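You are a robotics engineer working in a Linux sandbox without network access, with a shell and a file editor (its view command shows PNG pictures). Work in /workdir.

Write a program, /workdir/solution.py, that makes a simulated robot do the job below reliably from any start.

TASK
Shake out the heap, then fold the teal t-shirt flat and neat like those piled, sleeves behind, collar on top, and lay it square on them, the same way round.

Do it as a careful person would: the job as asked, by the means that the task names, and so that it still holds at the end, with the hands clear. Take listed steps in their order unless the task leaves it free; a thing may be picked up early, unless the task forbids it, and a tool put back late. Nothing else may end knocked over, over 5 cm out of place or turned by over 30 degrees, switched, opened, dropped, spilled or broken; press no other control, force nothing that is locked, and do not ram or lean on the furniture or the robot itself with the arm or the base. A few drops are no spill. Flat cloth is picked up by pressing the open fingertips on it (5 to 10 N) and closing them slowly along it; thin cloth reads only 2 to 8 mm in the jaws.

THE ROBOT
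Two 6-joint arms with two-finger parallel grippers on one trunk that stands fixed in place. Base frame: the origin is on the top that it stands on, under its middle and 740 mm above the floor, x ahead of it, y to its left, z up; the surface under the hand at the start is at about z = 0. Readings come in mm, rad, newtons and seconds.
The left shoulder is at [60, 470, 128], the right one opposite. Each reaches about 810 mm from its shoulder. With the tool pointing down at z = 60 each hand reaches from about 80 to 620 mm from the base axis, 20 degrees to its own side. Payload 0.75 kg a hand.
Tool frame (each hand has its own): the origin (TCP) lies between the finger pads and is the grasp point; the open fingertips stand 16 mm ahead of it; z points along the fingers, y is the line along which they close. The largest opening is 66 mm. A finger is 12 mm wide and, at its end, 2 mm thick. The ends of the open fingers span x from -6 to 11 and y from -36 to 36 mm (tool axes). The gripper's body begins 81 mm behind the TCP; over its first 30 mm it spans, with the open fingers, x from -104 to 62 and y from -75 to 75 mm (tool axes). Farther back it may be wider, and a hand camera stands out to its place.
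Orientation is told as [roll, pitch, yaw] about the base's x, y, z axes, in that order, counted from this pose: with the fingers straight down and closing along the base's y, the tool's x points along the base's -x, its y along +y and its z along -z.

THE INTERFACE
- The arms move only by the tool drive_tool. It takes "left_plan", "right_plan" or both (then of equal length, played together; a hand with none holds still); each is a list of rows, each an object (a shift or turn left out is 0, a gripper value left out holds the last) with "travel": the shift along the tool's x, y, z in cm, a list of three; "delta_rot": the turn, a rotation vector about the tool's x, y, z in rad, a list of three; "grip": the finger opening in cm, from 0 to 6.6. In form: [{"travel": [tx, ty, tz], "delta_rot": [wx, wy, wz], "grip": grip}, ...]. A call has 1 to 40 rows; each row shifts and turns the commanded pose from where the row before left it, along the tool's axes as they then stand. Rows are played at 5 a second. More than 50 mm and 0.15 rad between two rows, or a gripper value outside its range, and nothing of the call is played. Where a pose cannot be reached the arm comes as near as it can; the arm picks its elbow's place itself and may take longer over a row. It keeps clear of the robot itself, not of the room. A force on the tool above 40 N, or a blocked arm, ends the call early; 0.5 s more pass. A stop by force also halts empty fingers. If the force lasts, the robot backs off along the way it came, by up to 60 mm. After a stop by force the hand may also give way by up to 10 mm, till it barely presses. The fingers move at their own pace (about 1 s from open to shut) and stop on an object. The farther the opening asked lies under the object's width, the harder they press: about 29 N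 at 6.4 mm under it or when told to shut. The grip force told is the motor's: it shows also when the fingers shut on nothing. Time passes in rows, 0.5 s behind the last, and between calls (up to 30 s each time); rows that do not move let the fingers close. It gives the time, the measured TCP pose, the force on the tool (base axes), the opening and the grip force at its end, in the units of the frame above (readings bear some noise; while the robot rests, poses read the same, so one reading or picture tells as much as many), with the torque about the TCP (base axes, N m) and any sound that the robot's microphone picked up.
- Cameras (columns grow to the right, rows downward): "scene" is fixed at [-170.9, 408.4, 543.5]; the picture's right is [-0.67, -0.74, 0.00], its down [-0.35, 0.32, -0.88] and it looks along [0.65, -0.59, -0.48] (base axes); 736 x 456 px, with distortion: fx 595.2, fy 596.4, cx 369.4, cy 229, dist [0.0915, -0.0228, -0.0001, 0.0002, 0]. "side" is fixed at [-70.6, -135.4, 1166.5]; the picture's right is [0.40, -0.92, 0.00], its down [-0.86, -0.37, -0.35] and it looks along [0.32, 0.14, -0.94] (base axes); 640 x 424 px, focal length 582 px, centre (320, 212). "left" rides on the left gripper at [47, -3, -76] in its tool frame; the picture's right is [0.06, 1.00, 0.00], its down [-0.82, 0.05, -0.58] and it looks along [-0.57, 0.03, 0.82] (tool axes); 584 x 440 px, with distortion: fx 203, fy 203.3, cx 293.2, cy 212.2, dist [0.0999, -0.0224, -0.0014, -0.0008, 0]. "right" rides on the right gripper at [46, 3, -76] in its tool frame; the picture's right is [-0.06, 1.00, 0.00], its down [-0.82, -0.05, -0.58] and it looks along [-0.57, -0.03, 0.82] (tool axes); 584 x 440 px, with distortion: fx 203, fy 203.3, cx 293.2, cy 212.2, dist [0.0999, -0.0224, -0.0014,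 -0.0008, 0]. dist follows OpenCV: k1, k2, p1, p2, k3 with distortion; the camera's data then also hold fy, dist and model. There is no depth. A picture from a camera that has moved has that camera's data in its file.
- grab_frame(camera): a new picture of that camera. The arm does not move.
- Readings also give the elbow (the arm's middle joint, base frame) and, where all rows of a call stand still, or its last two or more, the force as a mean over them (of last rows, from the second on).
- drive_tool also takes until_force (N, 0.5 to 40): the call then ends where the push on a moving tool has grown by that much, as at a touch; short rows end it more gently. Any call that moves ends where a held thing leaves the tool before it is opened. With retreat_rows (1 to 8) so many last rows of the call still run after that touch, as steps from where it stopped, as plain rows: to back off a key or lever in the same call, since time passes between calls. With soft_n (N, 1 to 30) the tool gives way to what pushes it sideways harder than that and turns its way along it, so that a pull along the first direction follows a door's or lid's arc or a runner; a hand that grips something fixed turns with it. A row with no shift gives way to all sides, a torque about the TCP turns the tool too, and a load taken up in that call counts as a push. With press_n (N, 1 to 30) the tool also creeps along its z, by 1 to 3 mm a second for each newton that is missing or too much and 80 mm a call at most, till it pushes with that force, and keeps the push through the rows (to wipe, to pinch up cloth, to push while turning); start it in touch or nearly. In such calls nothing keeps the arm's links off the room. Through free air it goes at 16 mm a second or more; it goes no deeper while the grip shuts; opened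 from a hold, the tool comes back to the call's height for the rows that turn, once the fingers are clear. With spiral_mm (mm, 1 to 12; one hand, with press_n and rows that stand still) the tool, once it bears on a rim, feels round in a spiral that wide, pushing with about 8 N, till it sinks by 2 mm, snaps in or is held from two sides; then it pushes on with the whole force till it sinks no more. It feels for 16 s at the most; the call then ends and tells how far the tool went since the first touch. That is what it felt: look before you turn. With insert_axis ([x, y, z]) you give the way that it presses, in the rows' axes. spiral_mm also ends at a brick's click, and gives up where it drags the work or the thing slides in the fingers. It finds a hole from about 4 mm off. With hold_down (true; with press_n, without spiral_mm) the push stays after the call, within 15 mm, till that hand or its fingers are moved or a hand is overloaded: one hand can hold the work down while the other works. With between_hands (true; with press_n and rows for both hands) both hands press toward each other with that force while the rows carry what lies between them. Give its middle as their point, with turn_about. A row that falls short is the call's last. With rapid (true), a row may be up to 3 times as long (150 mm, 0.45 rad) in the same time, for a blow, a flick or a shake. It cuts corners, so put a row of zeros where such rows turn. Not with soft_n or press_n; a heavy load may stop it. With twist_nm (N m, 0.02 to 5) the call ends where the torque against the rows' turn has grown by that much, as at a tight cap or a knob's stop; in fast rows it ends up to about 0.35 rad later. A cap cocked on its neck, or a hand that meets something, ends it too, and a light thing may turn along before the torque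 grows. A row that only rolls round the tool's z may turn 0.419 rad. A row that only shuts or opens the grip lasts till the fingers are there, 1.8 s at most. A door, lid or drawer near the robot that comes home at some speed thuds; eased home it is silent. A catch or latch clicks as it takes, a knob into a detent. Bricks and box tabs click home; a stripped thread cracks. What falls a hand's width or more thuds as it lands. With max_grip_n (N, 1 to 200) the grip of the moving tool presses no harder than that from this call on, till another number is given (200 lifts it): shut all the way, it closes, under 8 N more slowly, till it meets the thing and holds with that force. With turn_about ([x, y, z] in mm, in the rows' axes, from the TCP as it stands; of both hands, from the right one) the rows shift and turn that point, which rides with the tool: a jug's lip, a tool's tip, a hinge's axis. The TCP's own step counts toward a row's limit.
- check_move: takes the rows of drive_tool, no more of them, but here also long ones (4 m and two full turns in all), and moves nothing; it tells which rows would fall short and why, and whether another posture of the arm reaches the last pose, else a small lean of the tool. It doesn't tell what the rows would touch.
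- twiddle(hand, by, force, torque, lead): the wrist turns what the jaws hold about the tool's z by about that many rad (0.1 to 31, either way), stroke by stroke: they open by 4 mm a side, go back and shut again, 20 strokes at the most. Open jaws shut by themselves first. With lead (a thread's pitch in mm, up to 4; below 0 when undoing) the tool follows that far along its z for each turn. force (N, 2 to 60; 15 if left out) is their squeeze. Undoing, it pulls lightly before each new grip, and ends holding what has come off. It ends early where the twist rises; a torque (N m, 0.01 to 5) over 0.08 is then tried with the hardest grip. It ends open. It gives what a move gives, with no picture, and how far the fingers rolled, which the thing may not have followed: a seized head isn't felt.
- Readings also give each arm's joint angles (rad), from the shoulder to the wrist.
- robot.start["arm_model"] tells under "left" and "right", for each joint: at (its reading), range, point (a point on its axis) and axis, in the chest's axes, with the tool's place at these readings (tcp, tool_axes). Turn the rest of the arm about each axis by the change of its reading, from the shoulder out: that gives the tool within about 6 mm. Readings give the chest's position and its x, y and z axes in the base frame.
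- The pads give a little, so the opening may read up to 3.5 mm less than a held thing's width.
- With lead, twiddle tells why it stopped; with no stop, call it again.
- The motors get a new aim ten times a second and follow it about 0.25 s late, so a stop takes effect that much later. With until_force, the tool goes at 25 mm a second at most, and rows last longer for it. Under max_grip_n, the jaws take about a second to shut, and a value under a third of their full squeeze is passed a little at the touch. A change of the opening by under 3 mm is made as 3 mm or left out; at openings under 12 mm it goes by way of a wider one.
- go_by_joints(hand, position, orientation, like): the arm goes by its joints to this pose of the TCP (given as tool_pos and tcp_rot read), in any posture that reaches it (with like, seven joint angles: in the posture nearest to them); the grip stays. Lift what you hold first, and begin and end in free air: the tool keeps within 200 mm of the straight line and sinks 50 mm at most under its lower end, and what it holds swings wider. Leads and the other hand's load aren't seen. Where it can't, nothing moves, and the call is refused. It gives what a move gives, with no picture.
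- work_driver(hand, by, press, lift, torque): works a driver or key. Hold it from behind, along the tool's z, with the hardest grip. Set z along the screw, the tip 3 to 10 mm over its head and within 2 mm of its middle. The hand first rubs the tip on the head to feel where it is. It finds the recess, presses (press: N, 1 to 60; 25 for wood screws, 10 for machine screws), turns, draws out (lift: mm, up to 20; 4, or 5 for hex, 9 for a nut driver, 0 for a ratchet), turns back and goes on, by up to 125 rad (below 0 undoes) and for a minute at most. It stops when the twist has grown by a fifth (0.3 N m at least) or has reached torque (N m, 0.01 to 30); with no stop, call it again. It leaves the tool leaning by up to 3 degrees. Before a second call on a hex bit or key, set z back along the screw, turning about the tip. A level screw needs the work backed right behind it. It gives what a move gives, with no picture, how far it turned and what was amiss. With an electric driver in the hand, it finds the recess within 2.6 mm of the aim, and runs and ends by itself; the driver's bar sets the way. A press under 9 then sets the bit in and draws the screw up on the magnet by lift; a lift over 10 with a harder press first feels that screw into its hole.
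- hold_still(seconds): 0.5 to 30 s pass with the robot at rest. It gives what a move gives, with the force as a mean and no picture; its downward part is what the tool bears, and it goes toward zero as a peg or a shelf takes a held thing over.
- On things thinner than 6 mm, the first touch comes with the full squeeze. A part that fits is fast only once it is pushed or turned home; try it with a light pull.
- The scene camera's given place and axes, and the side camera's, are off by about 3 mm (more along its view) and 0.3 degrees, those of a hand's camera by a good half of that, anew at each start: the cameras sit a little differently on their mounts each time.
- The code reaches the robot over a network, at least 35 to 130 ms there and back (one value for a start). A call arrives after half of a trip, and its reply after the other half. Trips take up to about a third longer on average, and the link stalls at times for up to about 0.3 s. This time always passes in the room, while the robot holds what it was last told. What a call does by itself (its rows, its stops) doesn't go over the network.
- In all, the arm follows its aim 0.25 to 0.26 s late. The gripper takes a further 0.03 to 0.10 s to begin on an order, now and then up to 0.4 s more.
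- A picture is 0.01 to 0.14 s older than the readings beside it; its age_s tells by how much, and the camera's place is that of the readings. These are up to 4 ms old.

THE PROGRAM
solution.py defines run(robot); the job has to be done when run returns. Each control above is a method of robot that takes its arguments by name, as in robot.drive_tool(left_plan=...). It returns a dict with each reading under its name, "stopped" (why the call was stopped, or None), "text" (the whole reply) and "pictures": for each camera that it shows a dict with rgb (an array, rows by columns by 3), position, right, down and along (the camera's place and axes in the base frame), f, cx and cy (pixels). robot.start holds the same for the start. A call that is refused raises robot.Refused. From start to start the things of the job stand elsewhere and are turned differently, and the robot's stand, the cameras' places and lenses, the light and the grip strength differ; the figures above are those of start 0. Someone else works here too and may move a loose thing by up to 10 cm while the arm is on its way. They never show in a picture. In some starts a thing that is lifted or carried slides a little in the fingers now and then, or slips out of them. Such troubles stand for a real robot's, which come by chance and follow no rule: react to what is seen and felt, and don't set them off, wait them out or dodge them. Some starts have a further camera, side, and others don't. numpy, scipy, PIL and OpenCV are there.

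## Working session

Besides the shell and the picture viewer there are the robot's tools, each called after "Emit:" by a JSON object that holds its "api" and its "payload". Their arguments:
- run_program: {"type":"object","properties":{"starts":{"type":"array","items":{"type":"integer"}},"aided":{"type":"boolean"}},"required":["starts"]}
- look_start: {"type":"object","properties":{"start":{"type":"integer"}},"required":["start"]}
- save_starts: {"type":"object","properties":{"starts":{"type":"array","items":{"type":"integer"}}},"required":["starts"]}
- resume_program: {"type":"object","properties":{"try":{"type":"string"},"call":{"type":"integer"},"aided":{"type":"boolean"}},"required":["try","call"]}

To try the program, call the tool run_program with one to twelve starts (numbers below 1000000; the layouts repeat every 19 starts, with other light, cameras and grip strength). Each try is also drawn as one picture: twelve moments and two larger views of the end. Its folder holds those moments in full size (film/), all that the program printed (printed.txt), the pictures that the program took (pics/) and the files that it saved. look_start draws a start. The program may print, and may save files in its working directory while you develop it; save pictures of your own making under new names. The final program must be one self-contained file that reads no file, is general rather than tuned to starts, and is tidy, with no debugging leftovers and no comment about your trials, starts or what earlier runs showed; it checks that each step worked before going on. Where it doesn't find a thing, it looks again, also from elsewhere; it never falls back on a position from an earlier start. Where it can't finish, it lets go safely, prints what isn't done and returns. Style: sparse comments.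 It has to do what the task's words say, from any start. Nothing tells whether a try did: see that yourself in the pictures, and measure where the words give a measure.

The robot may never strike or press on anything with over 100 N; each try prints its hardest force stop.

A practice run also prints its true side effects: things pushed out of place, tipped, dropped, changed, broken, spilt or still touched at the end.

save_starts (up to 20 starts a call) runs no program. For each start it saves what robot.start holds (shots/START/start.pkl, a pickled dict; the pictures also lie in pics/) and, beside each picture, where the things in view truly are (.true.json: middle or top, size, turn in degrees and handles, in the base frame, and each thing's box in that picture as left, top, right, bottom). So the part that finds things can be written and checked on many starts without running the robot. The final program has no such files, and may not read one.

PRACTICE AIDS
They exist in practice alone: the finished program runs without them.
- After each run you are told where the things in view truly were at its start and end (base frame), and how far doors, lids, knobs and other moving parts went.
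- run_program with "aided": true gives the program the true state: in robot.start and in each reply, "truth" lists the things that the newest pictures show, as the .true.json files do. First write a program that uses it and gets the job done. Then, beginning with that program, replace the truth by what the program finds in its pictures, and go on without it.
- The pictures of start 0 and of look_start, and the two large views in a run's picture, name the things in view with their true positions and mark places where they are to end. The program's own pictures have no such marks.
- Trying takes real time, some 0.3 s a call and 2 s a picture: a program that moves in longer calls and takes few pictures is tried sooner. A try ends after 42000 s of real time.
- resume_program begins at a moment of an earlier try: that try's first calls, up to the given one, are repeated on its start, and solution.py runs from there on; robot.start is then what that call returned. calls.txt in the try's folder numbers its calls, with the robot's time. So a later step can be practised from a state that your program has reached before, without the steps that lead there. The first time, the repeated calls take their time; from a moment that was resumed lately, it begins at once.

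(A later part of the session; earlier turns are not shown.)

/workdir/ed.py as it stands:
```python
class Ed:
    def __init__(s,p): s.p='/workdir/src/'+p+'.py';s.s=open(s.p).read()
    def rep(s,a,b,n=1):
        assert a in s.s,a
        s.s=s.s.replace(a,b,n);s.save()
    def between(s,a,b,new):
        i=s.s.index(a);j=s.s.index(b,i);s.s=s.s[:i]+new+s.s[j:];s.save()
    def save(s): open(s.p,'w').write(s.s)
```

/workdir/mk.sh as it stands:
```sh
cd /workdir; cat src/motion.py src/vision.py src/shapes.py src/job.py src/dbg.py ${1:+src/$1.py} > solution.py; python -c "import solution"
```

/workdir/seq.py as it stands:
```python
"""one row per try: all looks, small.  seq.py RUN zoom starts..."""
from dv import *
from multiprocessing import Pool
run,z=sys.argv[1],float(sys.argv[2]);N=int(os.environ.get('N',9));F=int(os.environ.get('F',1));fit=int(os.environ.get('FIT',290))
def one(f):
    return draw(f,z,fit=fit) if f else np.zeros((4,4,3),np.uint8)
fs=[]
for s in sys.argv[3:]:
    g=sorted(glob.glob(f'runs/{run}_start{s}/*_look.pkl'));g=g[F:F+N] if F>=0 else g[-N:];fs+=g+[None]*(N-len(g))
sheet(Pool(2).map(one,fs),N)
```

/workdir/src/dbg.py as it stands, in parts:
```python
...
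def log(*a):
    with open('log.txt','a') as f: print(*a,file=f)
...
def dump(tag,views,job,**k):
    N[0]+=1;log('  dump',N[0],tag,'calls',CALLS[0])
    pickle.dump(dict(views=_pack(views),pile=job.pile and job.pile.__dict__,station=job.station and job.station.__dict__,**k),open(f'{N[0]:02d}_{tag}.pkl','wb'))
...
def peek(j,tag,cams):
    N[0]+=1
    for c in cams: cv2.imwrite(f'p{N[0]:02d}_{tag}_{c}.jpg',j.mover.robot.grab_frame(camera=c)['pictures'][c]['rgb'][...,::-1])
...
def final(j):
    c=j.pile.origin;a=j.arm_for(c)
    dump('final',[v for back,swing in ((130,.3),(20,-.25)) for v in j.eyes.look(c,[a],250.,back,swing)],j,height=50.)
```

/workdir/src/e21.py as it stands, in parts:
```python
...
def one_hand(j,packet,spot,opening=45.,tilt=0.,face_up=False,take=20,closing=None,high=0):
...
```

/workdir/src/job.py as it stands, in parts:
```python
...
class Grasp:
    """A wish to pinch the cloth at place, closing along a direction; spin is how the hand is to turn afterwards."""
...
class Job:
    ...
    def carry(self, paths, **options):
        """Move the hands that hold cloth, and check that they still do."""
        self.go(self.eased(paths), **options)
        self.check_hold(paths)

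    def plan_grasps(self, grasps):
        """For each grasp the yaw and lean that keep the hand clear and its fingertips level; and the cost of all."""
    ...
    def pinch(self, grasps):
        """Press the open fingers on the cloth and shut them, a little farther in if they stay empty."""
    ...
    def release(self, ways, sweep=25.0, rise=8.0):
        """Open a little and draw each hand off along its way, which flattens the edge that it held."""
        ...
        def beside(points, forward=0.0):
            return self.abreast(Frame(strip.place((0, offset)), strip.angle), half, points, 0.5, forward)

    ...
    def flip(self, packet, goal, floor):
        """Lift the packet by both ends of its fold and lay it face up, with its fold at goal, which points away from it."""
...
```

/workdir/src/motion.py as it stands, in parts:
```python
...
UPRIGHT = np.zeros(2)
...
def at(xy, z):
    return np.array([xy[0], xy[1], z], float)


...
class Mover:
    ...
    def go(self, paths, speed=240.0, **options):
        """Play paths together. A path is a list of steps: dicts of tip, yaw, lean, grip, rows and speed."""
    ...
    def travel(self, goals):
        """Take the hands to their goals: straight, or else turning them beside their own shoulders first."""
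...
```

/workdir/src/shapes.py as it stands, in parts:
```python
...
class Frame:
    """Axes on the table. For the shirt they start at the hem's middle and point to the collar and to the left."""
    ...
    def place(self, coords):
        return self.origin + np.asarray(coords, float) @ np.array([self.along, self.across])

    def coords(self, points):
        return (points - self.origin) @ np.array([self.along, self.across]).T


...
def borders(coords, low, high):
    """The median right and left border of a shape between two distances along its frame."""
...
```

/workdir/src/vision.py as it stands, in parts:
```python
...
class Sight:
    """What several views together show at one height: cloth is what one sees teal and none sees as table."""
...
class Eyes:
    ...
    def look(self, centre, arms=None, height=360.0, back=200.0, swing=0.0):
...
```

View /workdir/v/a.png

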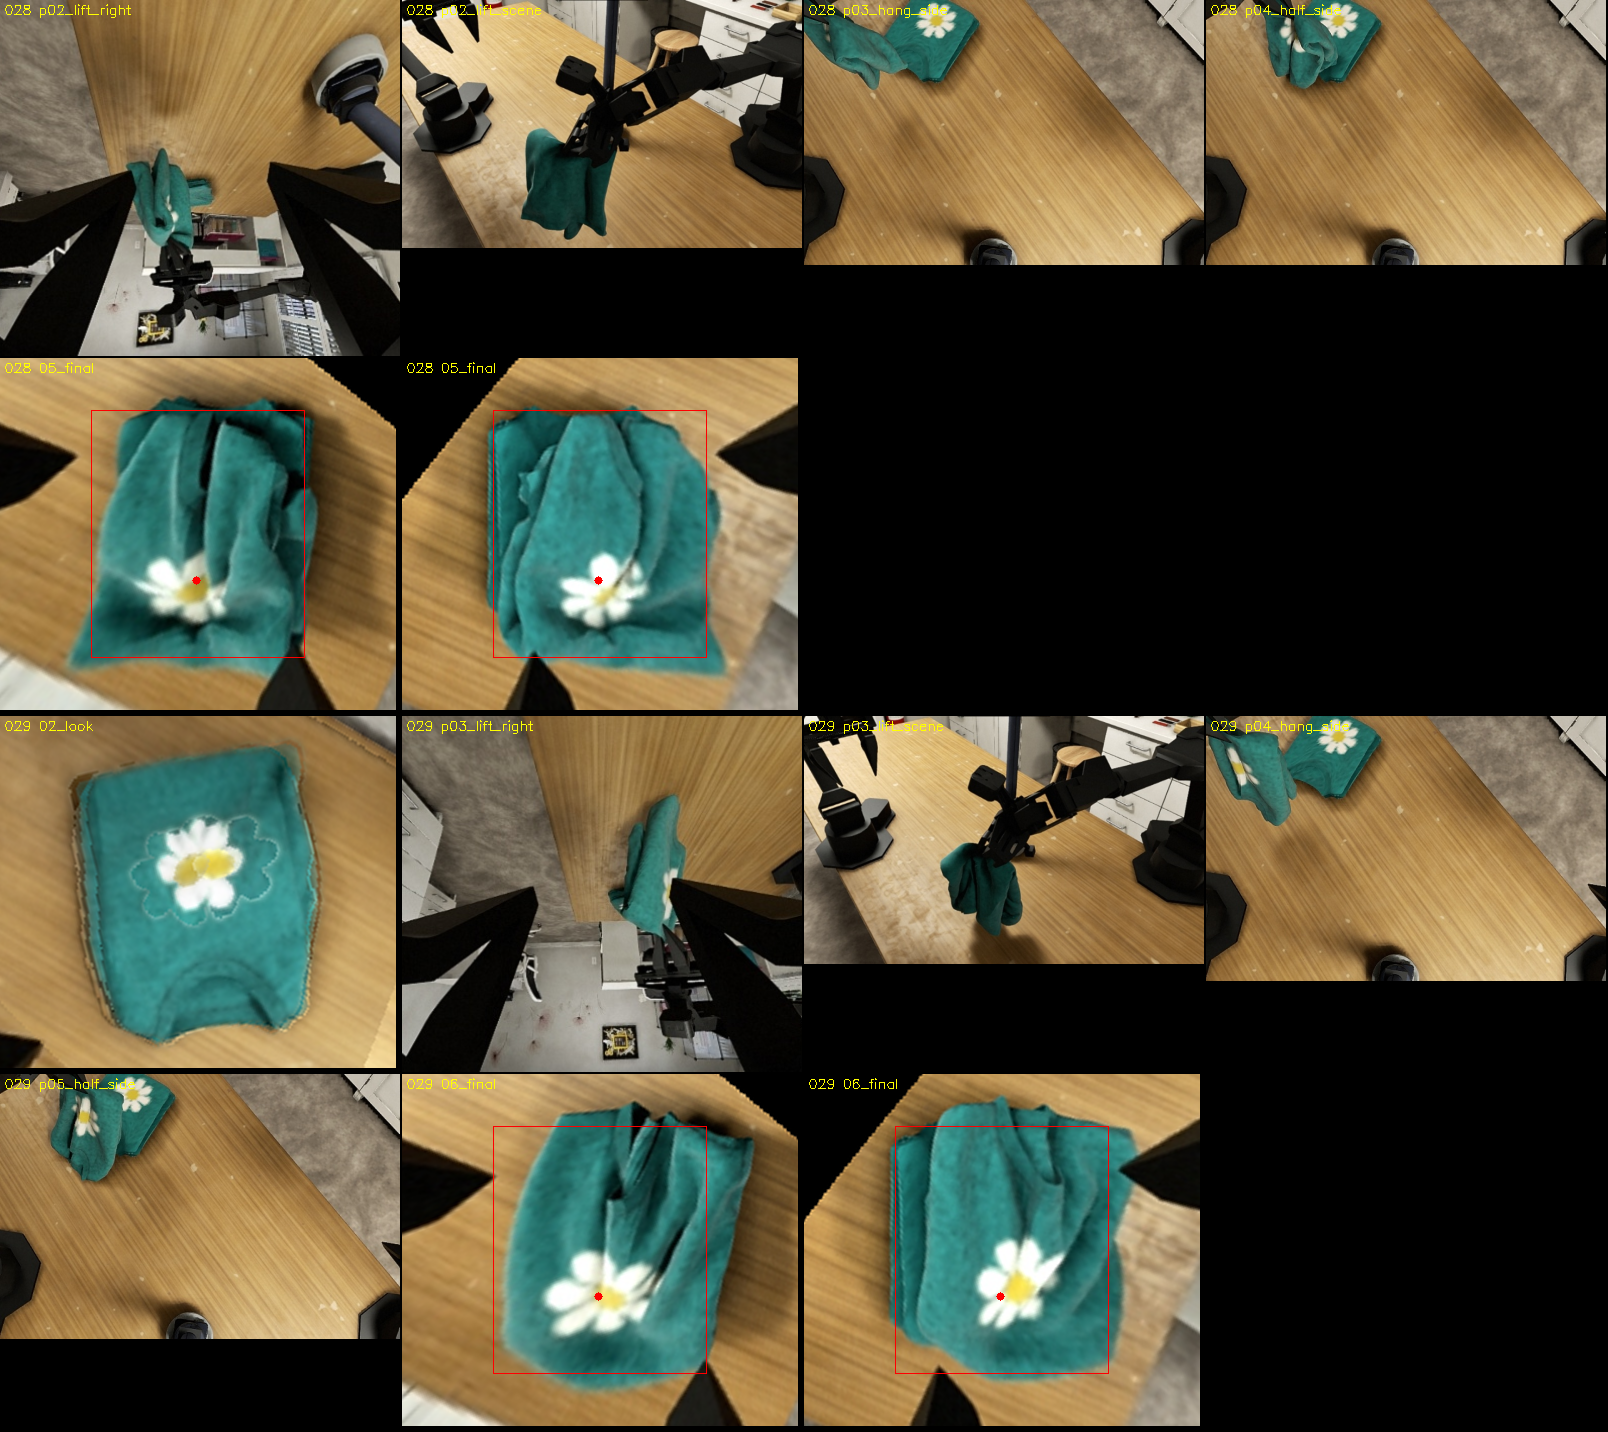

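```bash
cd /workdir && python - <<'E'
from ed import Ed
e=Ed('e21')
e.rep("def experiment(robot):",'''def beside(j,p,offset,lift=90,opening=66.,depth=23,take=20):
    pile=j.pile;goal=Frame(pile.place((pile.length/2-13,-offset)),pile.angle)
    j.flip(p,goal,25. if offset<170 else 0.)
    views=j.eyes.look(pile.place((0,-offset)));j.sight=s=Sight(views,25.);dump('look',views,j,height=25.)
    c=pile.coords(s.points);right=borders(c,-50,50)[0];ends=borders(c[:,::-1],right+25,right+60);log('right',right,'ends',ends)
    j.sight=Sight(views,25.,pile)
    arm=j.left;width=190 if offset>170 else 178;s0=ends.mean()
    spot=pile.place((s0,right+width-depth));log('spot',pile.coords(spot))
    j.pinch({arm:Grasp(spot,pile.across,UPRIGHT,opening,leeway=0.)})
    v0=pile.coords(spot)[1];v1=pile.width/2-depth-take
    if offset>170: pts=[(v0,45),(v0+5,lift),(-60,lift+10),(0,lift),(v1-25,pile.height+30),(v1,pile.height+16)]
    else: pts=[(v0+5,pile.height+22),(v1-10,pile.height+22),(v1,pile.height+16)]
    path=[dict(tip=at(pile.place((s0*(v1-v)/(v1-v0),v)),z)) for v,z in pts]
    for part in (path[:2],path[2:4],path[4:]):
        if part: j.carry({arm:part},speed=100);peek(j,'drag',['side'])
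    j.release({arm:pile.across},30)
    final(j)
def experiment(robot):''')
E
./mk.sh e21; cat > queue.txt <<'E'
beside(j,p,225,110)
beside(j,p,110)
E
```

```text
(no output)
```

Emit:
{"api": "resume_program", "payload": {"try": "024_start38", "call": 167}}

```text
start 38: the program ran to its end; ended at 304 s after 40 calls; force stops 0; side effects: none; picture: runs/030_start38/film.png
truly, at the start (base frame, mm): teal t-shirt middle [247.0, 31.0, 32.0], its own corners (two of the hem, then the upper outer ends) [[301.0, -27.0, 1.0], [249.0, 24.0, 1.0], [292.0, 132.0, 1.0], [223.0, -60.0, 1.0]], the middle of its top edge [212.0, 110.0, 5.0], 21% lying open; folded teal t-shirt middle [506.0, 256.0, 31.0], turned 69.0 degrees; folded teal t-shirt middle [508.0, 253.0, 10.0], turned 67.0 degrees
truly, at the end (base frame, mm): teal t-shirt middle [514.0, 240.0, 55.0], its own corners (two of the hem, then the upper outer ends) [[406.0, 152.0, 18.0], [501.0, 337.0, 51.0], [482.0, 268.0, 43.0], [451.0, 163.0, 39.0]], the middle of its top edge [408.0, 320.0, 43.0], 32% lying open; folded teal t-shirt middle [508.0, 253.0, 10.0], turned 67.0 degrees
```

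Emit:
{"api": "resume_program", "payload": {"try": "024_start38", "call": 167}}

```text
start 38: the program ran to its end; ended at 306 s after 37 calls; force stops 0; side effects: none; picture: runs/031_start38/film.png
truly, at the start (base frame, mm): teal t-shirt middle [247.0, 31.0, 32.0], its own corners (two of the hem, then the upper outer ends) [[301.0, -27.0, 1.0], [249.0, 24.0, 1.0], [292.0, 132.0, 1.0], [223.0, -60.0, 1.0]], the middle of its top edge [212.0, 110.0, 5.0], 21% lying open; folded teal t-shirt middle [506.0, 256.0, 31.0], turned 69.0 degrees; folded teal t-shirt middle [508.0, 253.0, 10.0], turned 67.0 degrees
truly, at the end (base frame, mm): teal t-shirt middle [514.0, 257.0, 42.0], its own corners (two of the hem, then the upper outer ends) [[429.0, 203.0, 3.0], [466.0, 351.0, 49.0], [504.0, 268.0, 46.0], [457.0, 214.0, 26.0]], the middle of its top edge [413.0, 308.0, 23.0], 29% lying open; folded teal t-shirt middle [540.0, 340.0, 31.0], turned 67.0 degrees
```

```bash
cd /workdir; grep -h 'VARIANT\|SETBACK\|Error\|plan_gr\| o [0-9]\.\|^right\|^spot' runs/03[01]*/log.txt | cut -c1-200; F=1 COLS=6 python xv.py 0.75 030 031
```

```text
VARIANT beside(j,p,225,110)
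< plan_grasps [{left:{yaw:-1.72, lean:[-0.1 -0.5], grip:45.00}, right:{yaw:1.42, lean:[0.1 0.5], grip:45.00}}, 5.50]
  go 11 t265 real 50  | l [272.  40.   0.] e [ 2. -4. 13.] F [-2.  3.  8.] o 6.1 | r [255. -75.   2.] e [ 5.  4. 13.] F [ 2. -0.  8.] o 7.6
  go 12 t268 real 81  | l [344.  29. 260.] e [-7. -0.  4.] F [-8.  8. -7.] o 5.7 | r [326. -86. 260.] e [-5. -3.  5.] F [-8. -8. -7.] o 6.8
  go 13 t270 real 100  | l [311. 154. 280.] e [-3. -0. -1.] F [ 10. -10.   8.] o 5.7 | r [271.  45. 280.] e [-3. -2.  5.] F [ -6. -16. -11.] o 6.8
  go 14 t274 real 139  | l [527.  75.  18.] e [-4. -3.  8.] F [-12.   8.   2.] o 5.7 | r [487. -34.  18.] e [-2.  3.  7.] F [-16. -10.   2.] o 6.8
right -324.99219635382894 ends [-131.6  108.1]
spot [ -11.8 -158. ]
< plan_grasps [{left:{yaw:-0.35, lean:[0. 0.], grip:66.00}}, 2.36]
  go 26 t291 real 208  | l [446. 114.  -7.] e [-3. -9. 14.] F [-5.  3.  9.] o 9.5
  go 27 t292 real 227  | l [448. 119. 110.] e [ -5.   1. -14.] F [-1. -1. -8.] o 8.7
  go 29 t295 real 250  | l [509. 259. 110.] e [-1.  0. -8.] F [17. -8.  0.] o 8.7
  go 31 t297 real 270  | l [530. 309.  51.] e [-1. -4.  6.] F [ 2. -2.  5.] o 9.1
VARIANT beside(j,p,110)
< plan_grasps [{left:{yaw:-1.72, lean:[-0.1 -0.5], grip:45.00}, right:{yaw:1.42, lean:[0.1 0.5], grip:45.00}}, 5.50]
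  go 11 t265 real 48  | l [272.  39.   0.] e [ 1. -3. 13.] F [-4.  6.  8.] o 6.5 | r [255. -75.   2.] e [ 6.  3. 13.] F [ 2. -1. 10.] o 7.2
  go 12 t268 real 76  | l [343.  29. 260.] e [-8.  0.  4.] F [-11.  11.  -9.] o 5.7 | r [326. -86. 260.] e [-5. -3.  4.] F [-7. -7. -7.] o 6.8
  go 13 t271 real 104  | l [351. 262. 305.] e [-1. -1. -1.] F [11. -7.  7.] o 5.7 | r [311. 153. 305.] e [-4. -2.  3.] F [-2. -9. -3.] o 6.8
  go 14 t275 real 147  | l [567. 183.  43.] e [-4. -3. 14.] F [-21.   9.   5.] o 6.1 | r [527.  74.  43.] e [-6.  2.  5.] F [-17. -15.   1.] o 6.8
right -204.00335128464536 ends [-124.1  114.2]
spot [ -5. -49.]
< plan_grasps [{left:{yaw:-0.35, lean:[0. 0.], grip:66.00}}, 1.11]
  go 25 t290 real 233  | l [490. 214.  32.] e [ -5. -17.  16.] F [  8. -10.  14.] o 8.7
  go 26 t292 real 263  | l [526. 300.  57.] e [-5. -4. -6.] F [ 5. -3. -2.] o 8.4
  go 28 t293 real 275  | l [530. 309.  51.] e [-5. -7. -1.] F [11. -7.  3.] o 8.4
```

View /workdir/v/a.png

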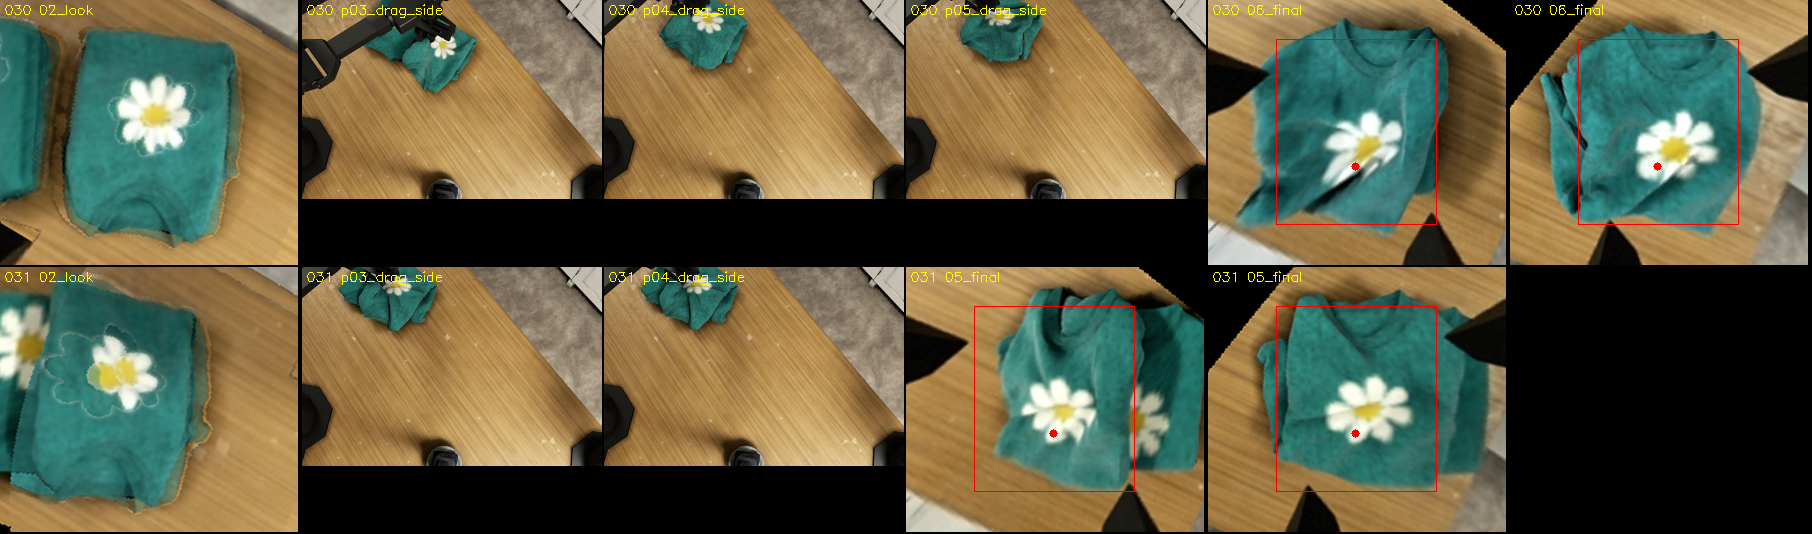

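```bash
cd /workdir && python - <<'E'
from ed import Ed
e=Ed('e21')
e.rep("(L-30,92),(L-30,-92)])","(L-30,92),(L-30,-92),(0,95),(0,-95)])")
e.rep("    j.release({arm:w},30)\n    final(j)\n","""    j.release({arm:w},30)
    final(j)
    for s in smooth:
        g=Grasp(pile.place((s,0)),pile.across,opening=12.,leeway=0.);plans,_=j.plan_grasps({arm:g})
        j.mover.travel({arm:dict(plans[arm],tip=at(g.place,140))})
        j.go({arm:[dict(tip=at(g.place,pile.height+8),speed=90)]})
        for _ in range(6):
            if arm.force[2]>6: break
            j.go({arm:[dict(tip=arm.tip-[0,0,3])]})
        j.go({arm:[dict(grip=66,rows=7),dict(tip=at(g.place,140))]})
    if smooth: final(j)
""")
e.rep("closing=None,high=0):","closing=None,smooth=()):")
E
./mk.sh e21; cat > queue.txt <<'E'
one_hand(j,p,(185,0),66.)
one_hand(j,p,(23,0),66.,smooth=(-20,-65))
E
```

```text
(no output)
```

Emit:
{"api": "resume_program", "payload": {"try": "024_start38", "call": 167}}

```text
start 38: the program ran to its end; ended at 290 s after 29 calls; force stops 0; side effects: none; picture: runs/032_start38/film.png
truly, at the start (base frame, mm): teal t-shirt middle [247.0, 31.0, 32.0], its own corners (two of the hem, then the upper outer ends) [[301.0, -27.0, 1.0], [249.0, 24.0, 1.0], [292.0, 132.0, 1.0], [223.0, -60.0, 1.0]], the middle of its top edge [212.0, 110.0, 5.0], 21% lying open; folded teal t-shirt middle [506.0, 256.0, 31.0], turned 69.0 degrees; folded teal t-shirt middle [508.0, 253.0, 10.0], turned 67.0 degrees
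truly, at the end (base frame, mm): teal t-shirt middle [574.0, 150.0, 29.0], its own corners (two of the hem, then the upper outer ends) [[640.0, 266.0, 38.0], [592.0, 225.0, 57.0], [555.0, 122.0, 35.0], [501.0, 114.0, 19.0]], the middle of its top edge [523.0, 12.0, 2.0], 34% lying open; folded teal t-shirt middle [501.0, 259.0, 31.0], turned 70.0 degrees; folded teal t-shirt middle [504.0, 256.0, 10.0], turned 68.0 degrees
```

Emit:
{"api": "resume_program", "payload": {"try": "024_start38", "call": 167}}

```text
start 38: the program ran to its end; ended at 316 s after 42 calls; force stops 0; side effects: none; picture: runs/033_start38/film.png
truly, at the start (base frame, mm): teal t-shirt middle [247.0, 31.0, 32.0], its own corners (two of the hem, then the upper outer ends) [[301.0, -27.0, 1.0], [249.0, 24.0, 1.0], [292.0, 132.0, 1.0], [223.0, -60.0, 1.0]], the middle of its top edge [212.0, 110.0, 5.0], 21% lying open; folded teal t-shirt middle [506.0, 256.0, 31.0], turned 69.0 degrees; folded teal t-shirt middle [508.0, 253.0, 10.0], turned 67.0 degrees
truly, at the end (base frame, mm): teal t-shirt middle [517.0, 246.0, 55.0], its own corners (two of the hem, then the upper outer ends) [[398.0, 223.0, 48.0], [457.0, 324.0, 47.0], [533.0, 241.0, 49.0], [452.0, 199.0, 63.0]], the middle of its top edge [418.0, 302.0, 51.0], 29% lying open; folded teal t-shirt middle [506.0, 256.0, 31.0], turned 70.0 degrees; folded teal t-shirt middle [508.0, 253.0, 10.0], turned 67.0 degrees
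```

```bash
cd /workdir; grep -h 'VARIANT\|SETBACK\|Error\|plan_gr\| o [0-9]\.\|^right\|^spot' runs/03[23]*/log.txt | cut -c1-200; F=1 COLS=4 python xv.py 0.9 032 033
```

```text
VARIANT one_hand(j,p,(185,0),66.)
< plan_grasps [{left:{yaw:-1.72, lean:[-0.  -0.2], grip:66.00}}, 21.64]
  go 12 t267 real 49  | l [439. -44. -16.] e [ -2. -12.  23.] F [ 10. -15.  13.] o 1.5
  go 14 t273 real 84  | l [347. -30. 240.] e [ 4. -1. -9.] F [ 3. -4. -5.] o 1.5
  go 17 t277 real 114  | l [662. 203. 277.] e [1. 1. 4.] F [-6.  2. -1.] o 1.5
  go 19 t279 real 131  | l [571. 237. 166.] e [ 4. -0.  9.] F [ 5. -2.  3.] o 1.5
  go 21 t282 real 151  | l [462. 276.  51.] e [ 2. -2. -2.] F [13. -4. -3.] o 1.5
VARIANT one_hand(j,p,(23,0),66.,smooth=(-20,-65))
< plan_grasps [{left:{yaw:-1.72, lean:[-0. -0.], grip:66.00}}, 6.19]
  go 10 t266 real 47  | l [278. -20.  -5.] e [ 6. -1. 11.] F [-1.  2.  6.] o 6.1
  go 12 t273 real 107  | l [378. -35. 262.] e [ -2.  -0. -10.] F [ 1. -2. -5.] o 5.3
  go 15 t276 real 136  | l [359. 314. 297.] e [ 2.  2. -2.] F [11. -6.  6.] o 5.3
  go 17 t279 real 154  | l [458. 278. 176.] e [-4.  0.  3.] F [-14.   7.  -8.] o 5.3
  go 19 t281 real 180  | l [577. 234.  51.] e [-4. -3.  5.] F [-23.  12.  -1.] o 5.3
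< plan_grasps [{left:{yaw:-0.35, lean:[0. 0.], grip:12.00}}, 0.55]
< plan_grasps [{left:{yaw:-0.35, lean:[0. 0.], grip:12.00}}, 0.60]
```

View /workdir/v/a.png

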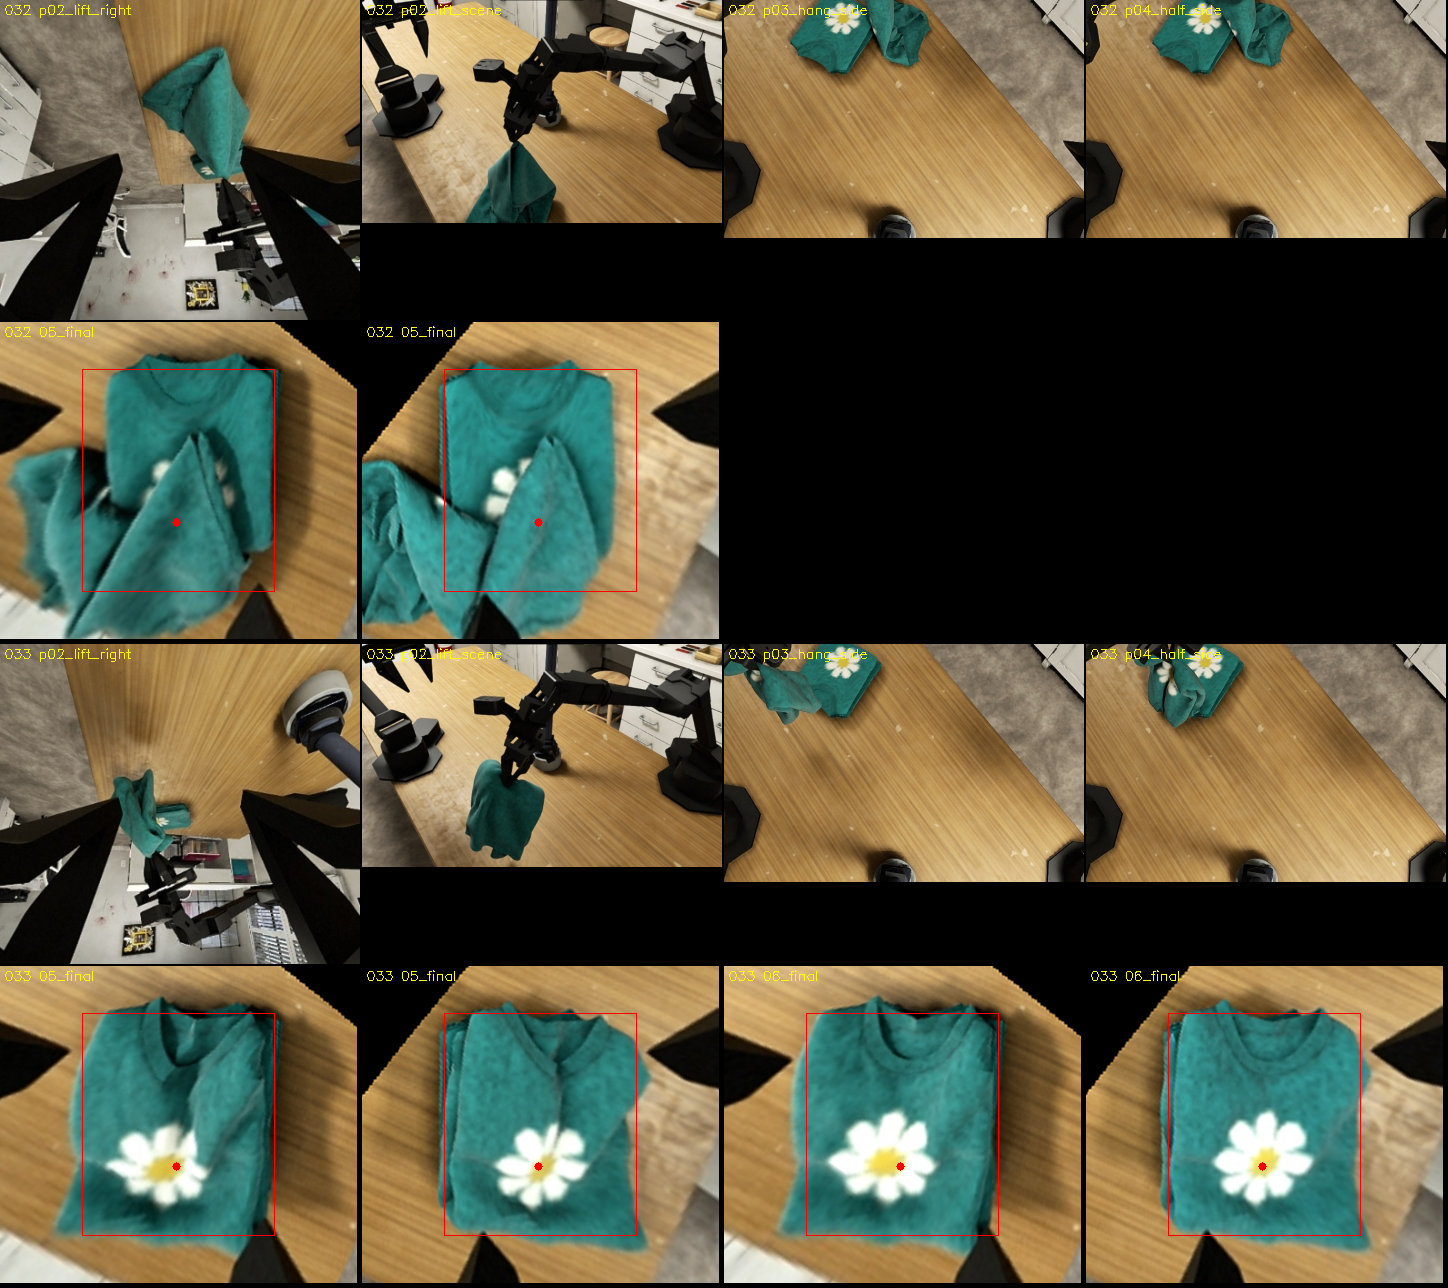

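```bash
cd /workdir && cat wp.py; python wp.py 024; cat fv.py; python fv.py 0.75 10 024_start38 024_start39 024_start42 024_start43 024_start45 024_start48
```

```text
"""width profiles of strips and packets"""
from dv import *
import re
from multiprocessing import Pool
np.set_printoptions(precision=0,suppress=True,linewidth=200)
def nums(t): return [float(x) for x in re.findall(r'-?\d+\.?\d*',t)]
def one(r):
    last=None;out=r[5:].ljust(13);acts=[]
    for l in open(r+'/log.txt'):
        if l.startswith('  dump') and ' look ' in l: last=int(l.split()[1])
        if l.startswith('> fold_sides'): n=nums(l.split('Frame')[1]);f0=S.Frame(n[:2],np.radians(n[2]));acts=[]
        if l.startswith('> fold_over'): n=np.array(nums(l.split('[[')[1]));acts.append(f0.coords(n[:2]).round().astype(int).tolist())
        if l.startswith(('> fold_half','< fold_half')):
            n=nums(l.split('Frame')[1]);fr=S.Frame(n[:2],np.radians(n[2]));d=load(f'{r}/{last:02d}_look.pkl');c=fr.coords(S.Sight(d['views'],d['height'],d['pile']).points)
            ss=(25,90,150,210,270,330,380) if l[0]=='>' else (20,70,120,170)
            try: b=np.array([S.borders(c,s-9,s+9) for s in ss])
            except S.Setback: continue
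            out+=f" L{b[:,1]} R{-b[:,0]} W{b[:,1]-b[:,0]}" if l[0]=='>' else f" | W{b[:,1]-b[:,0]} len {np.ptp(c[:,0]):.0f}"
    return out+f' {acts}' if 'W' in out else None
for o in Pool(2).map(one,[f for a in sys.argv[1:] for f in sorted(glob.glob('runs/'+a+'*'))]):
    if o: print(o)
024_start38   L[84. 91. 96. 99. 95. 93. 93.] R[102.  88.  93.  93.  93.  94.  91.] W[187. 179. 190. 192. 188. 186. 184.] | W[197. 194. 195. 188.] len 229 [[312, 203], [44, 145], [312, -191], [57, -143]]
024_start39   L[ 95.  96.  99. 106. 104.  99.  87.] R[99. 97. 96. 95. 96. 99. 99.] W[194. 193. 195. 201. 199. 198. 186.] | W[209. 211. 212. 202.] len 235 [[317, 180], [21, 127], [319, -217]]
024_start42   L[ 82.  96. 105. 111. 107. 101.  94.] R[ 91.  96. 101. 103. 101. 101. 100.] W[173. 192. 206. 214. 208. 202. 194.] | W[228. 223. 219. 202.] len 215 [[312, 197], [15, 122], [325, -203], [19, -138]]
024_start43   L[71. 83. 87. 86. 84. 88. 84.] R[86. 80. 82. 86. 88. 88. 80.] W[156. 162. 168. 172. 172. 176. 164.] | W[188. 186. 186. 172.] len 216 [[316, 205], [40, 138], [315, -184], [35, -146]]
024_start45   L[81. 91. 96. 98. 99. 97. 86.] R[ 80.  91. 100. 102.  99.  97.  88.] W[160. 182. 196. 200. 198. 194. 174.] | W[210. 208. 198. 184.] len 228 [[316, 198], [53, 143], [318, -164], [8, -122]]
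024_start47   L[85. 90. 90. 91. 90. 89. 87.] R[92. 87. 88. 87. 87. 88. 86.] W[176. 176. 179. 178. 176. 176. 172.] | W[181. 181. 176. 174.] len 223 [[312, 188], [58, 147], [309, -176], [39, -142]]
024_start48   L[ 94.  99. 100.  97.  88.  85.  83.] R[108.  97.  88.  77.  82.  85.  85.] W[202. 196. 188. 174. 170. 170. 168.] | W[184. 187. 202. 202.] len 217 [[313, 178], [34, 126], [311, -198]]
024_start51   L[82. 91. 98. 99. 96. 90. 78.] R[89. 91. 91. 92. 90. 91. 96.] W[171. 182. 189. 191. 185. 181. 174.] | W[201. 194. 184. 178.] len 228 [[315, 179], [24, 129], [319, -208], [70, -145]]
024_start53   L[77. 87. 90. 92. 92. 90. 86.] R[81. 86. 92. 94. 90. 90. 88.] W[158. 172. 182. 186. 182. 180. 174.] | W[190. 184. 178. 174.] len 227 [[316, 183], [29, 135], [313, -189], [49, -129]]
"""fold sequence in the shirt's frame.  fv.py zoom cols run..."""
from dv import *
import re
from multiprocessing import Pool
z=float(sys.argv[1]);cols=int(sys.argv[2])
def nums(t): return [float(x) for x in re.findall(r'-?\d+\.?\d*',t)]
def one(a):
    f,fr,acts=a;d=load(f);m=mosaic([v for v in d['views'] if v.focal[0]<260],d['height'])
    sv=np.stack(np.meshgrid(np.arange(475,-45,-2/z),np.arange(245,-245,-2/z),indexing='ij'),-1)
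    im=cv2.remap(m,S.cells(fr.place(sv)).astype(np.float32),None,cv2.INTER_CUBIC)
    px=lambda c:(int((245-c[1])*z/2),int((475-c[0])*z/2))
    for v in (95,-95): cv2.line(im,px((0,v)),px((434,v)),(255,255,0),1)
    for s in (0,434): cv2.line(im,px((s,95)),px((s,-95)),(255,255,0),1)
    for p,q in acts: cv2.arrowedLine(im,px(fr.coords(p)),px(fr.coords(q)),(255,0,0),1,tipLength=.06)
    cv2.putText(im,f[5:-9],(4,14),0,.45,(255,255,255),1);return im
jobs=[]
for r in sys.argv[3:]:
    last=None;fr=None
    for l in open(f'runs/{r}/log.txt'):
        if l.startswith('  dump') and ' look ' in l:
            last=[f'runs/{r}/{int(l.split()[1]):02d}_look.pkl',fr,[]]
            if fr: jobs.append(last)
        if l.startswith('> fold_sides'):
            n=nums(l.split('Frame')[1]);fr=S.Frame(n[:2],np.radians(n[2]));last[1]=fr
            if not jobs or jobs[-1] is not last: jobs.append(last)
        if l.startswith('> fold_over'): n=np.array(nums(l.split('[[')[1]));last[2].append((n[:2],n[2:4]))
        if l.startswith(('> spread','> lay_flat','> stack')): fr=None
def two(i): return one(jobs[i])
sheet(Pool(2).map(two,range(len(jobs))),cols)
```

View /workdir/v/a.png

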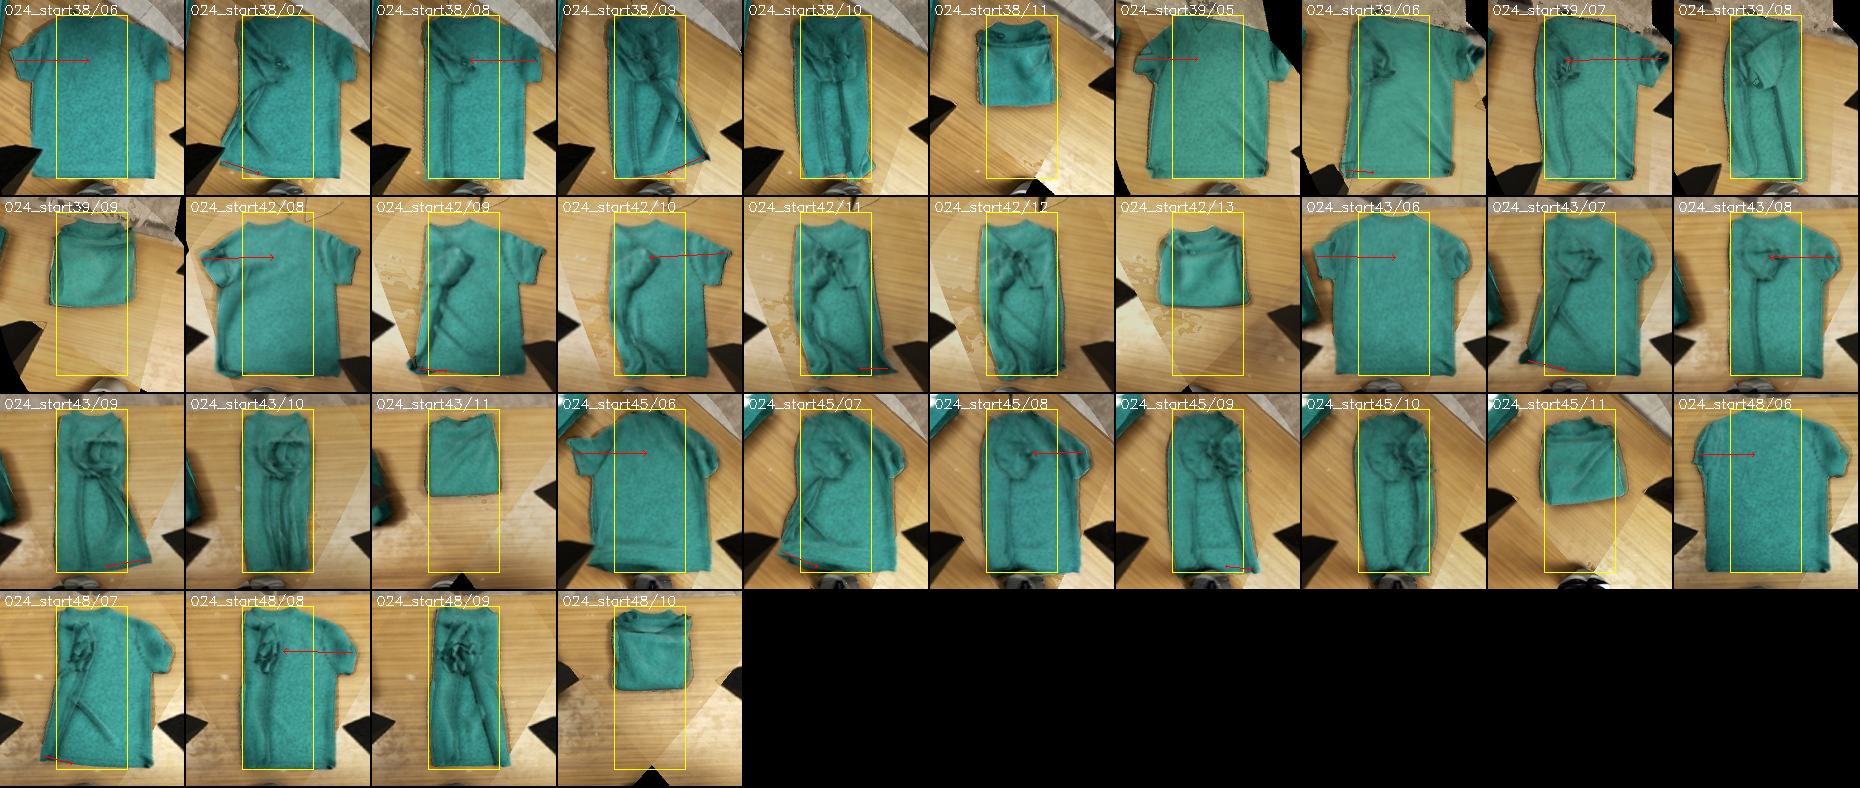

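```bash
cd /workdir && cat hm.py; python hm.py '024_start*/0[3-6]_look' | cut -c1-150; N=10 F=0 FIT=290 python seq.py 024 0.62 41 44 55 47 42 53
```

```text
from dv import *
ims=[]
for f in [f for a in sys.argv[1:] for f in sorted(glob.glob('runs/'+a+'*.pkl'))]:
    d=load(f);s=S.Sight(d['views'],d['height'],d['pile']);m=s.points.mean(0)
    c=Canvas(mosaic(d['views'],3),(m[0]-290,m[0]+290,m[1]-290,m[1]+290),0.7);c.mask(s.cloth,(255,0,255))
    H=sorted(S.hems(s),key=lambda h:h[1])
    for (fr,e),col in zip(H[:2],((255,255,255),(255,0,0))): c.line(fr.place([(110,154),(0,154),(0,-154),(110,-154)]),col,False)
    c.text(f[14:-9]+' '+' '.join('%.1f'%e for _,e in H[:3]));ims.append(c.im)
sheet(ims,9)
```

View /workdir/v/a.png

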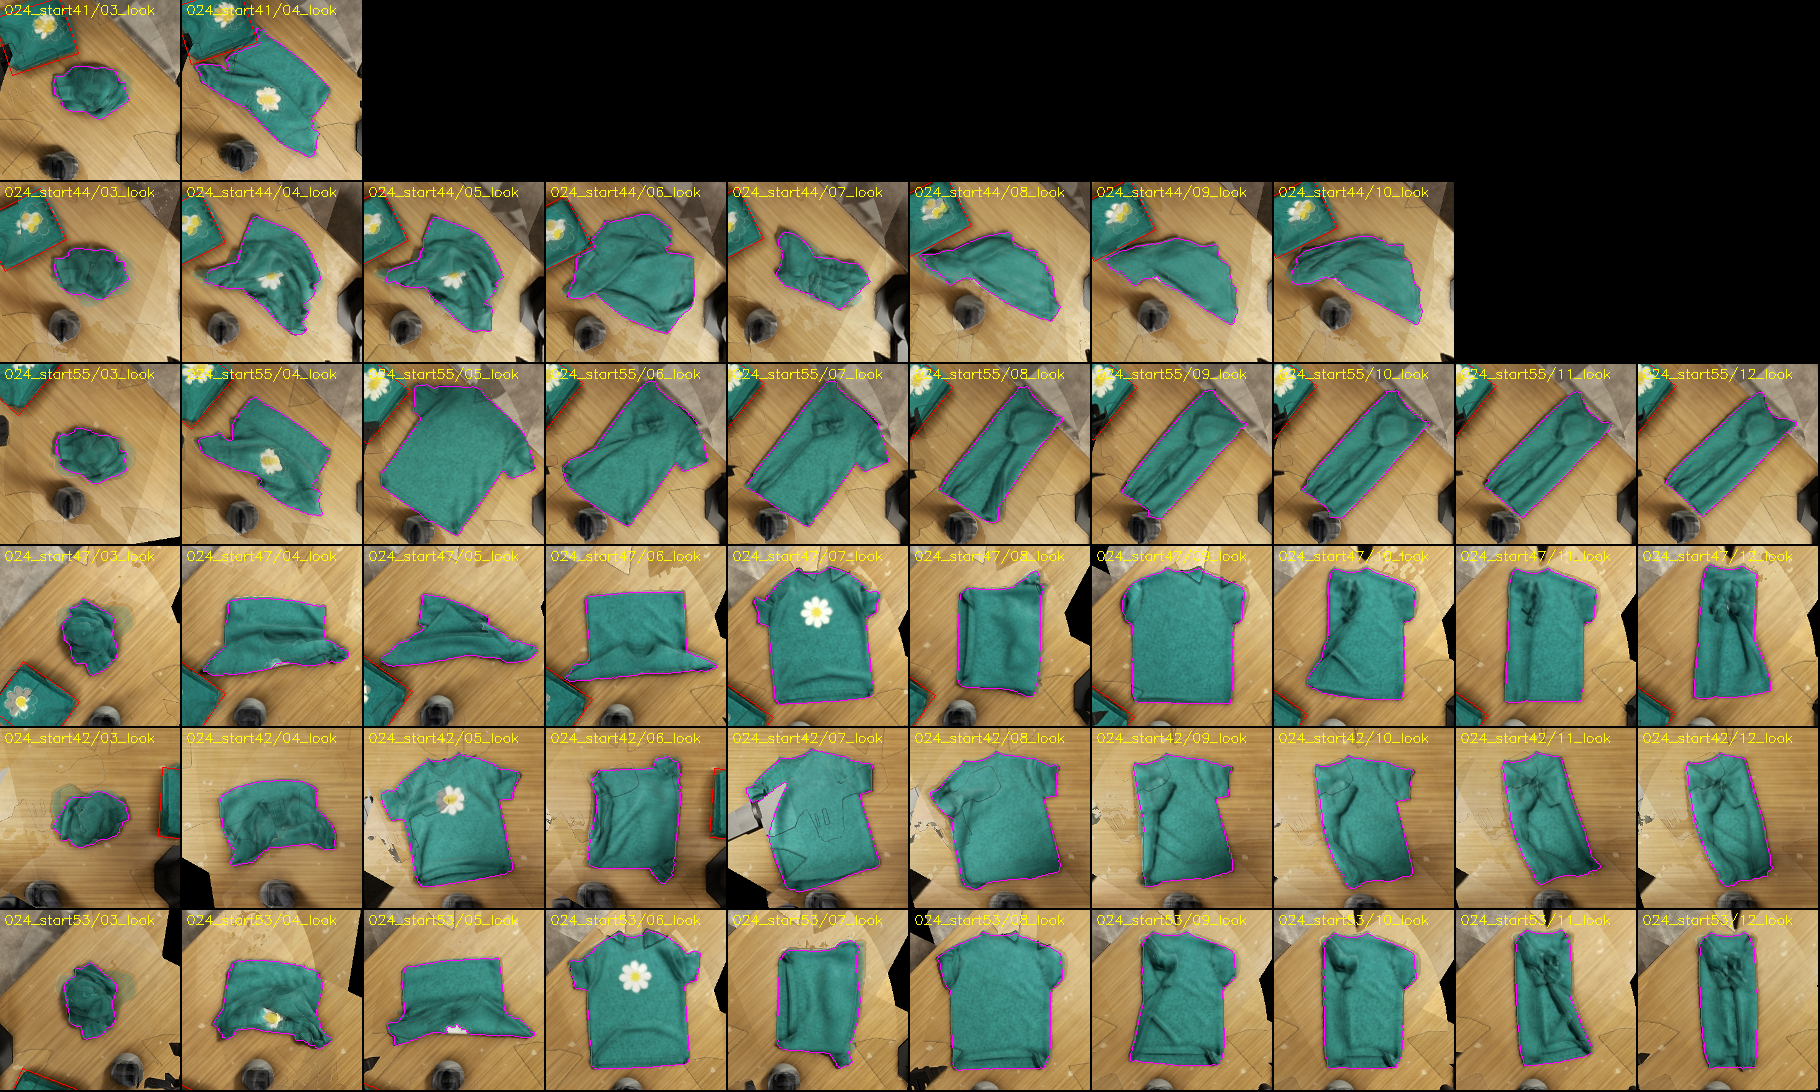

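```bash
cd /workdir && python hm.py '024_start*/04_look' '024_start4[47]/0[568]_look' '021_start*/04_look' '018_start*/04_look'; grep -n -A25 '> lay_flat' runs/024_start41/log.txt | cut -c1-210 | head -60
```

```text
59:> lay_flat call 62 [{left:G([406.5 -49.5],-175,sp 0.0), right:G([ 213.1 -274.8],95,sp 0.0)}]
60-< plan_grasps [{left:{yaw:-1.49, lean:[0. 0.], grip:45.00}}, 303.61]
61-< plan_grasps [{left:{yaw:-1.22, lean:[0. 0.], grip:45.00}}, 299.78]
62-< plan_grasps [{left:{yaw:-1.22, lean:[0. 0.], grip:45.00}}, 291.97]
63-< plan_grasps [{left:{yaw:-1.22, lean:[0. 0.], grip:45.00}}, 281.97]
64-< plan_grasps [{left:{yaw:-1.22, lean:[0. 0.], grip:45.00}}, 270.97]
65-< plan_grasps [{left:{yaw:-1.75, lean:[0.1 0.5], grip:45.00}}, 88.89]
66-< plan_grasps [{right:{yaw:0.08, lean:[0. 0.], grip:45.00}}, 5.12]
67-> pinch call 62 [{left:G([374.  -87.4],-175,sp -0.1), right:G([ 213.1 -274.8],95,sp -0.1)}]
68-< plan_grasps [{left:{yaw:-1.75, lean:[0.1 0.5], grip:45.00}, right:{yaw:0.08, lean:[0. 0.], grip:45.00}}, 94.02]
69-  reg 88(7,3.7) 85(8,3.8)
70-  go 63 t96 real 588  | l [374. -87. 135.] e [ 3.  1. -4.] F [-9. 18. -3.] o 45.1 | r [ 213. -275.  135.] e [1. 0. 1.] F [1. 1. 4.] o 44.5
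71-  reg - -
72-  go 67 t98 real 592  | l [374. -87.  40.] e [ 6.  1. -0.] F [ 1. -2.  4.] o 45.1 | r [ 213. -275.   40.] e [3. 1. 4.] F [1. 1. 4.] o 44.5
73-  go 68 t100 real 600  | l [374. -87.   2.] e [ 3. -2.  8.] F [-6. 14.  9.] o 44.8 | r [ 213. -275.    3.] e [2. 0. 2.] F [1. 0. 6.] o 44.5
74-  go 69 t100 real 612  | r [ 213. -275.    2.] e [2. 0. 2.] F [ 1. -0.  4.] o 44.5
75-  go 70 t101 real 623  | l [374. -87.  -2.] e [ 3. -2. 12.] F [-8. 15. 11.] o 44.8 | r [ 213. -275.    1.] e [2. 0. 3.] F [1. 1. 5.] o 44.5
76-  go 71 t102 real 634  | r [ 213. -275.   -1.] e [2. 1. 3.] F [1. 1. 7.] o 44.5
77-  go 72 t102 real 646  | r [ 213. -275.   -2.] e [2. 1. 4.] F [-2. -1. 10.] o 44.5
78-  go 73 t104 real 683  | l [374. -87.  -9.] e [-5. -7. 11.] F [ 0. -5. 13.] o 0.0 | r [ 213. -275.   -2.] e [2. 3. 4.] F [-3. -1.  8.] o 2.2
79-  go 74 t106 real 701  | l [374. -87.  60.] e [ -3.   3. -26.] F [ 1. -4. -6.] o 45.4
80-  go 75 t106 real 712  | l [368. -84.  40.] e [-1. -0. -7.] F [ 3. -8.  2.] o 45.4
81-  go 76 t108 real 731  | l [368. -84.   1.] e [-1. -3.  8.] F [-8. 16.  8.] o 45.1
82-  go 77 t108 real 743  | l [368. -84.  -5.] e [ 0. -5. 14.] F [-1. -0. 12.] o 45.1
83-  go 78 t110 real 771  | l [368. -84. -12.] e [-3. -6. 14.] F [ 2. -9. 13.] o 2.0
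84-  go 79 t113 real 812  | l [325. -82. 485.] e [ -1. -11. -18.] F [ 2. -4. -1.] o 2.0 | r [ 156. -255.  485.] e [-4. -3.  0.] F [  1.  -4. -13.] o 2.2
```

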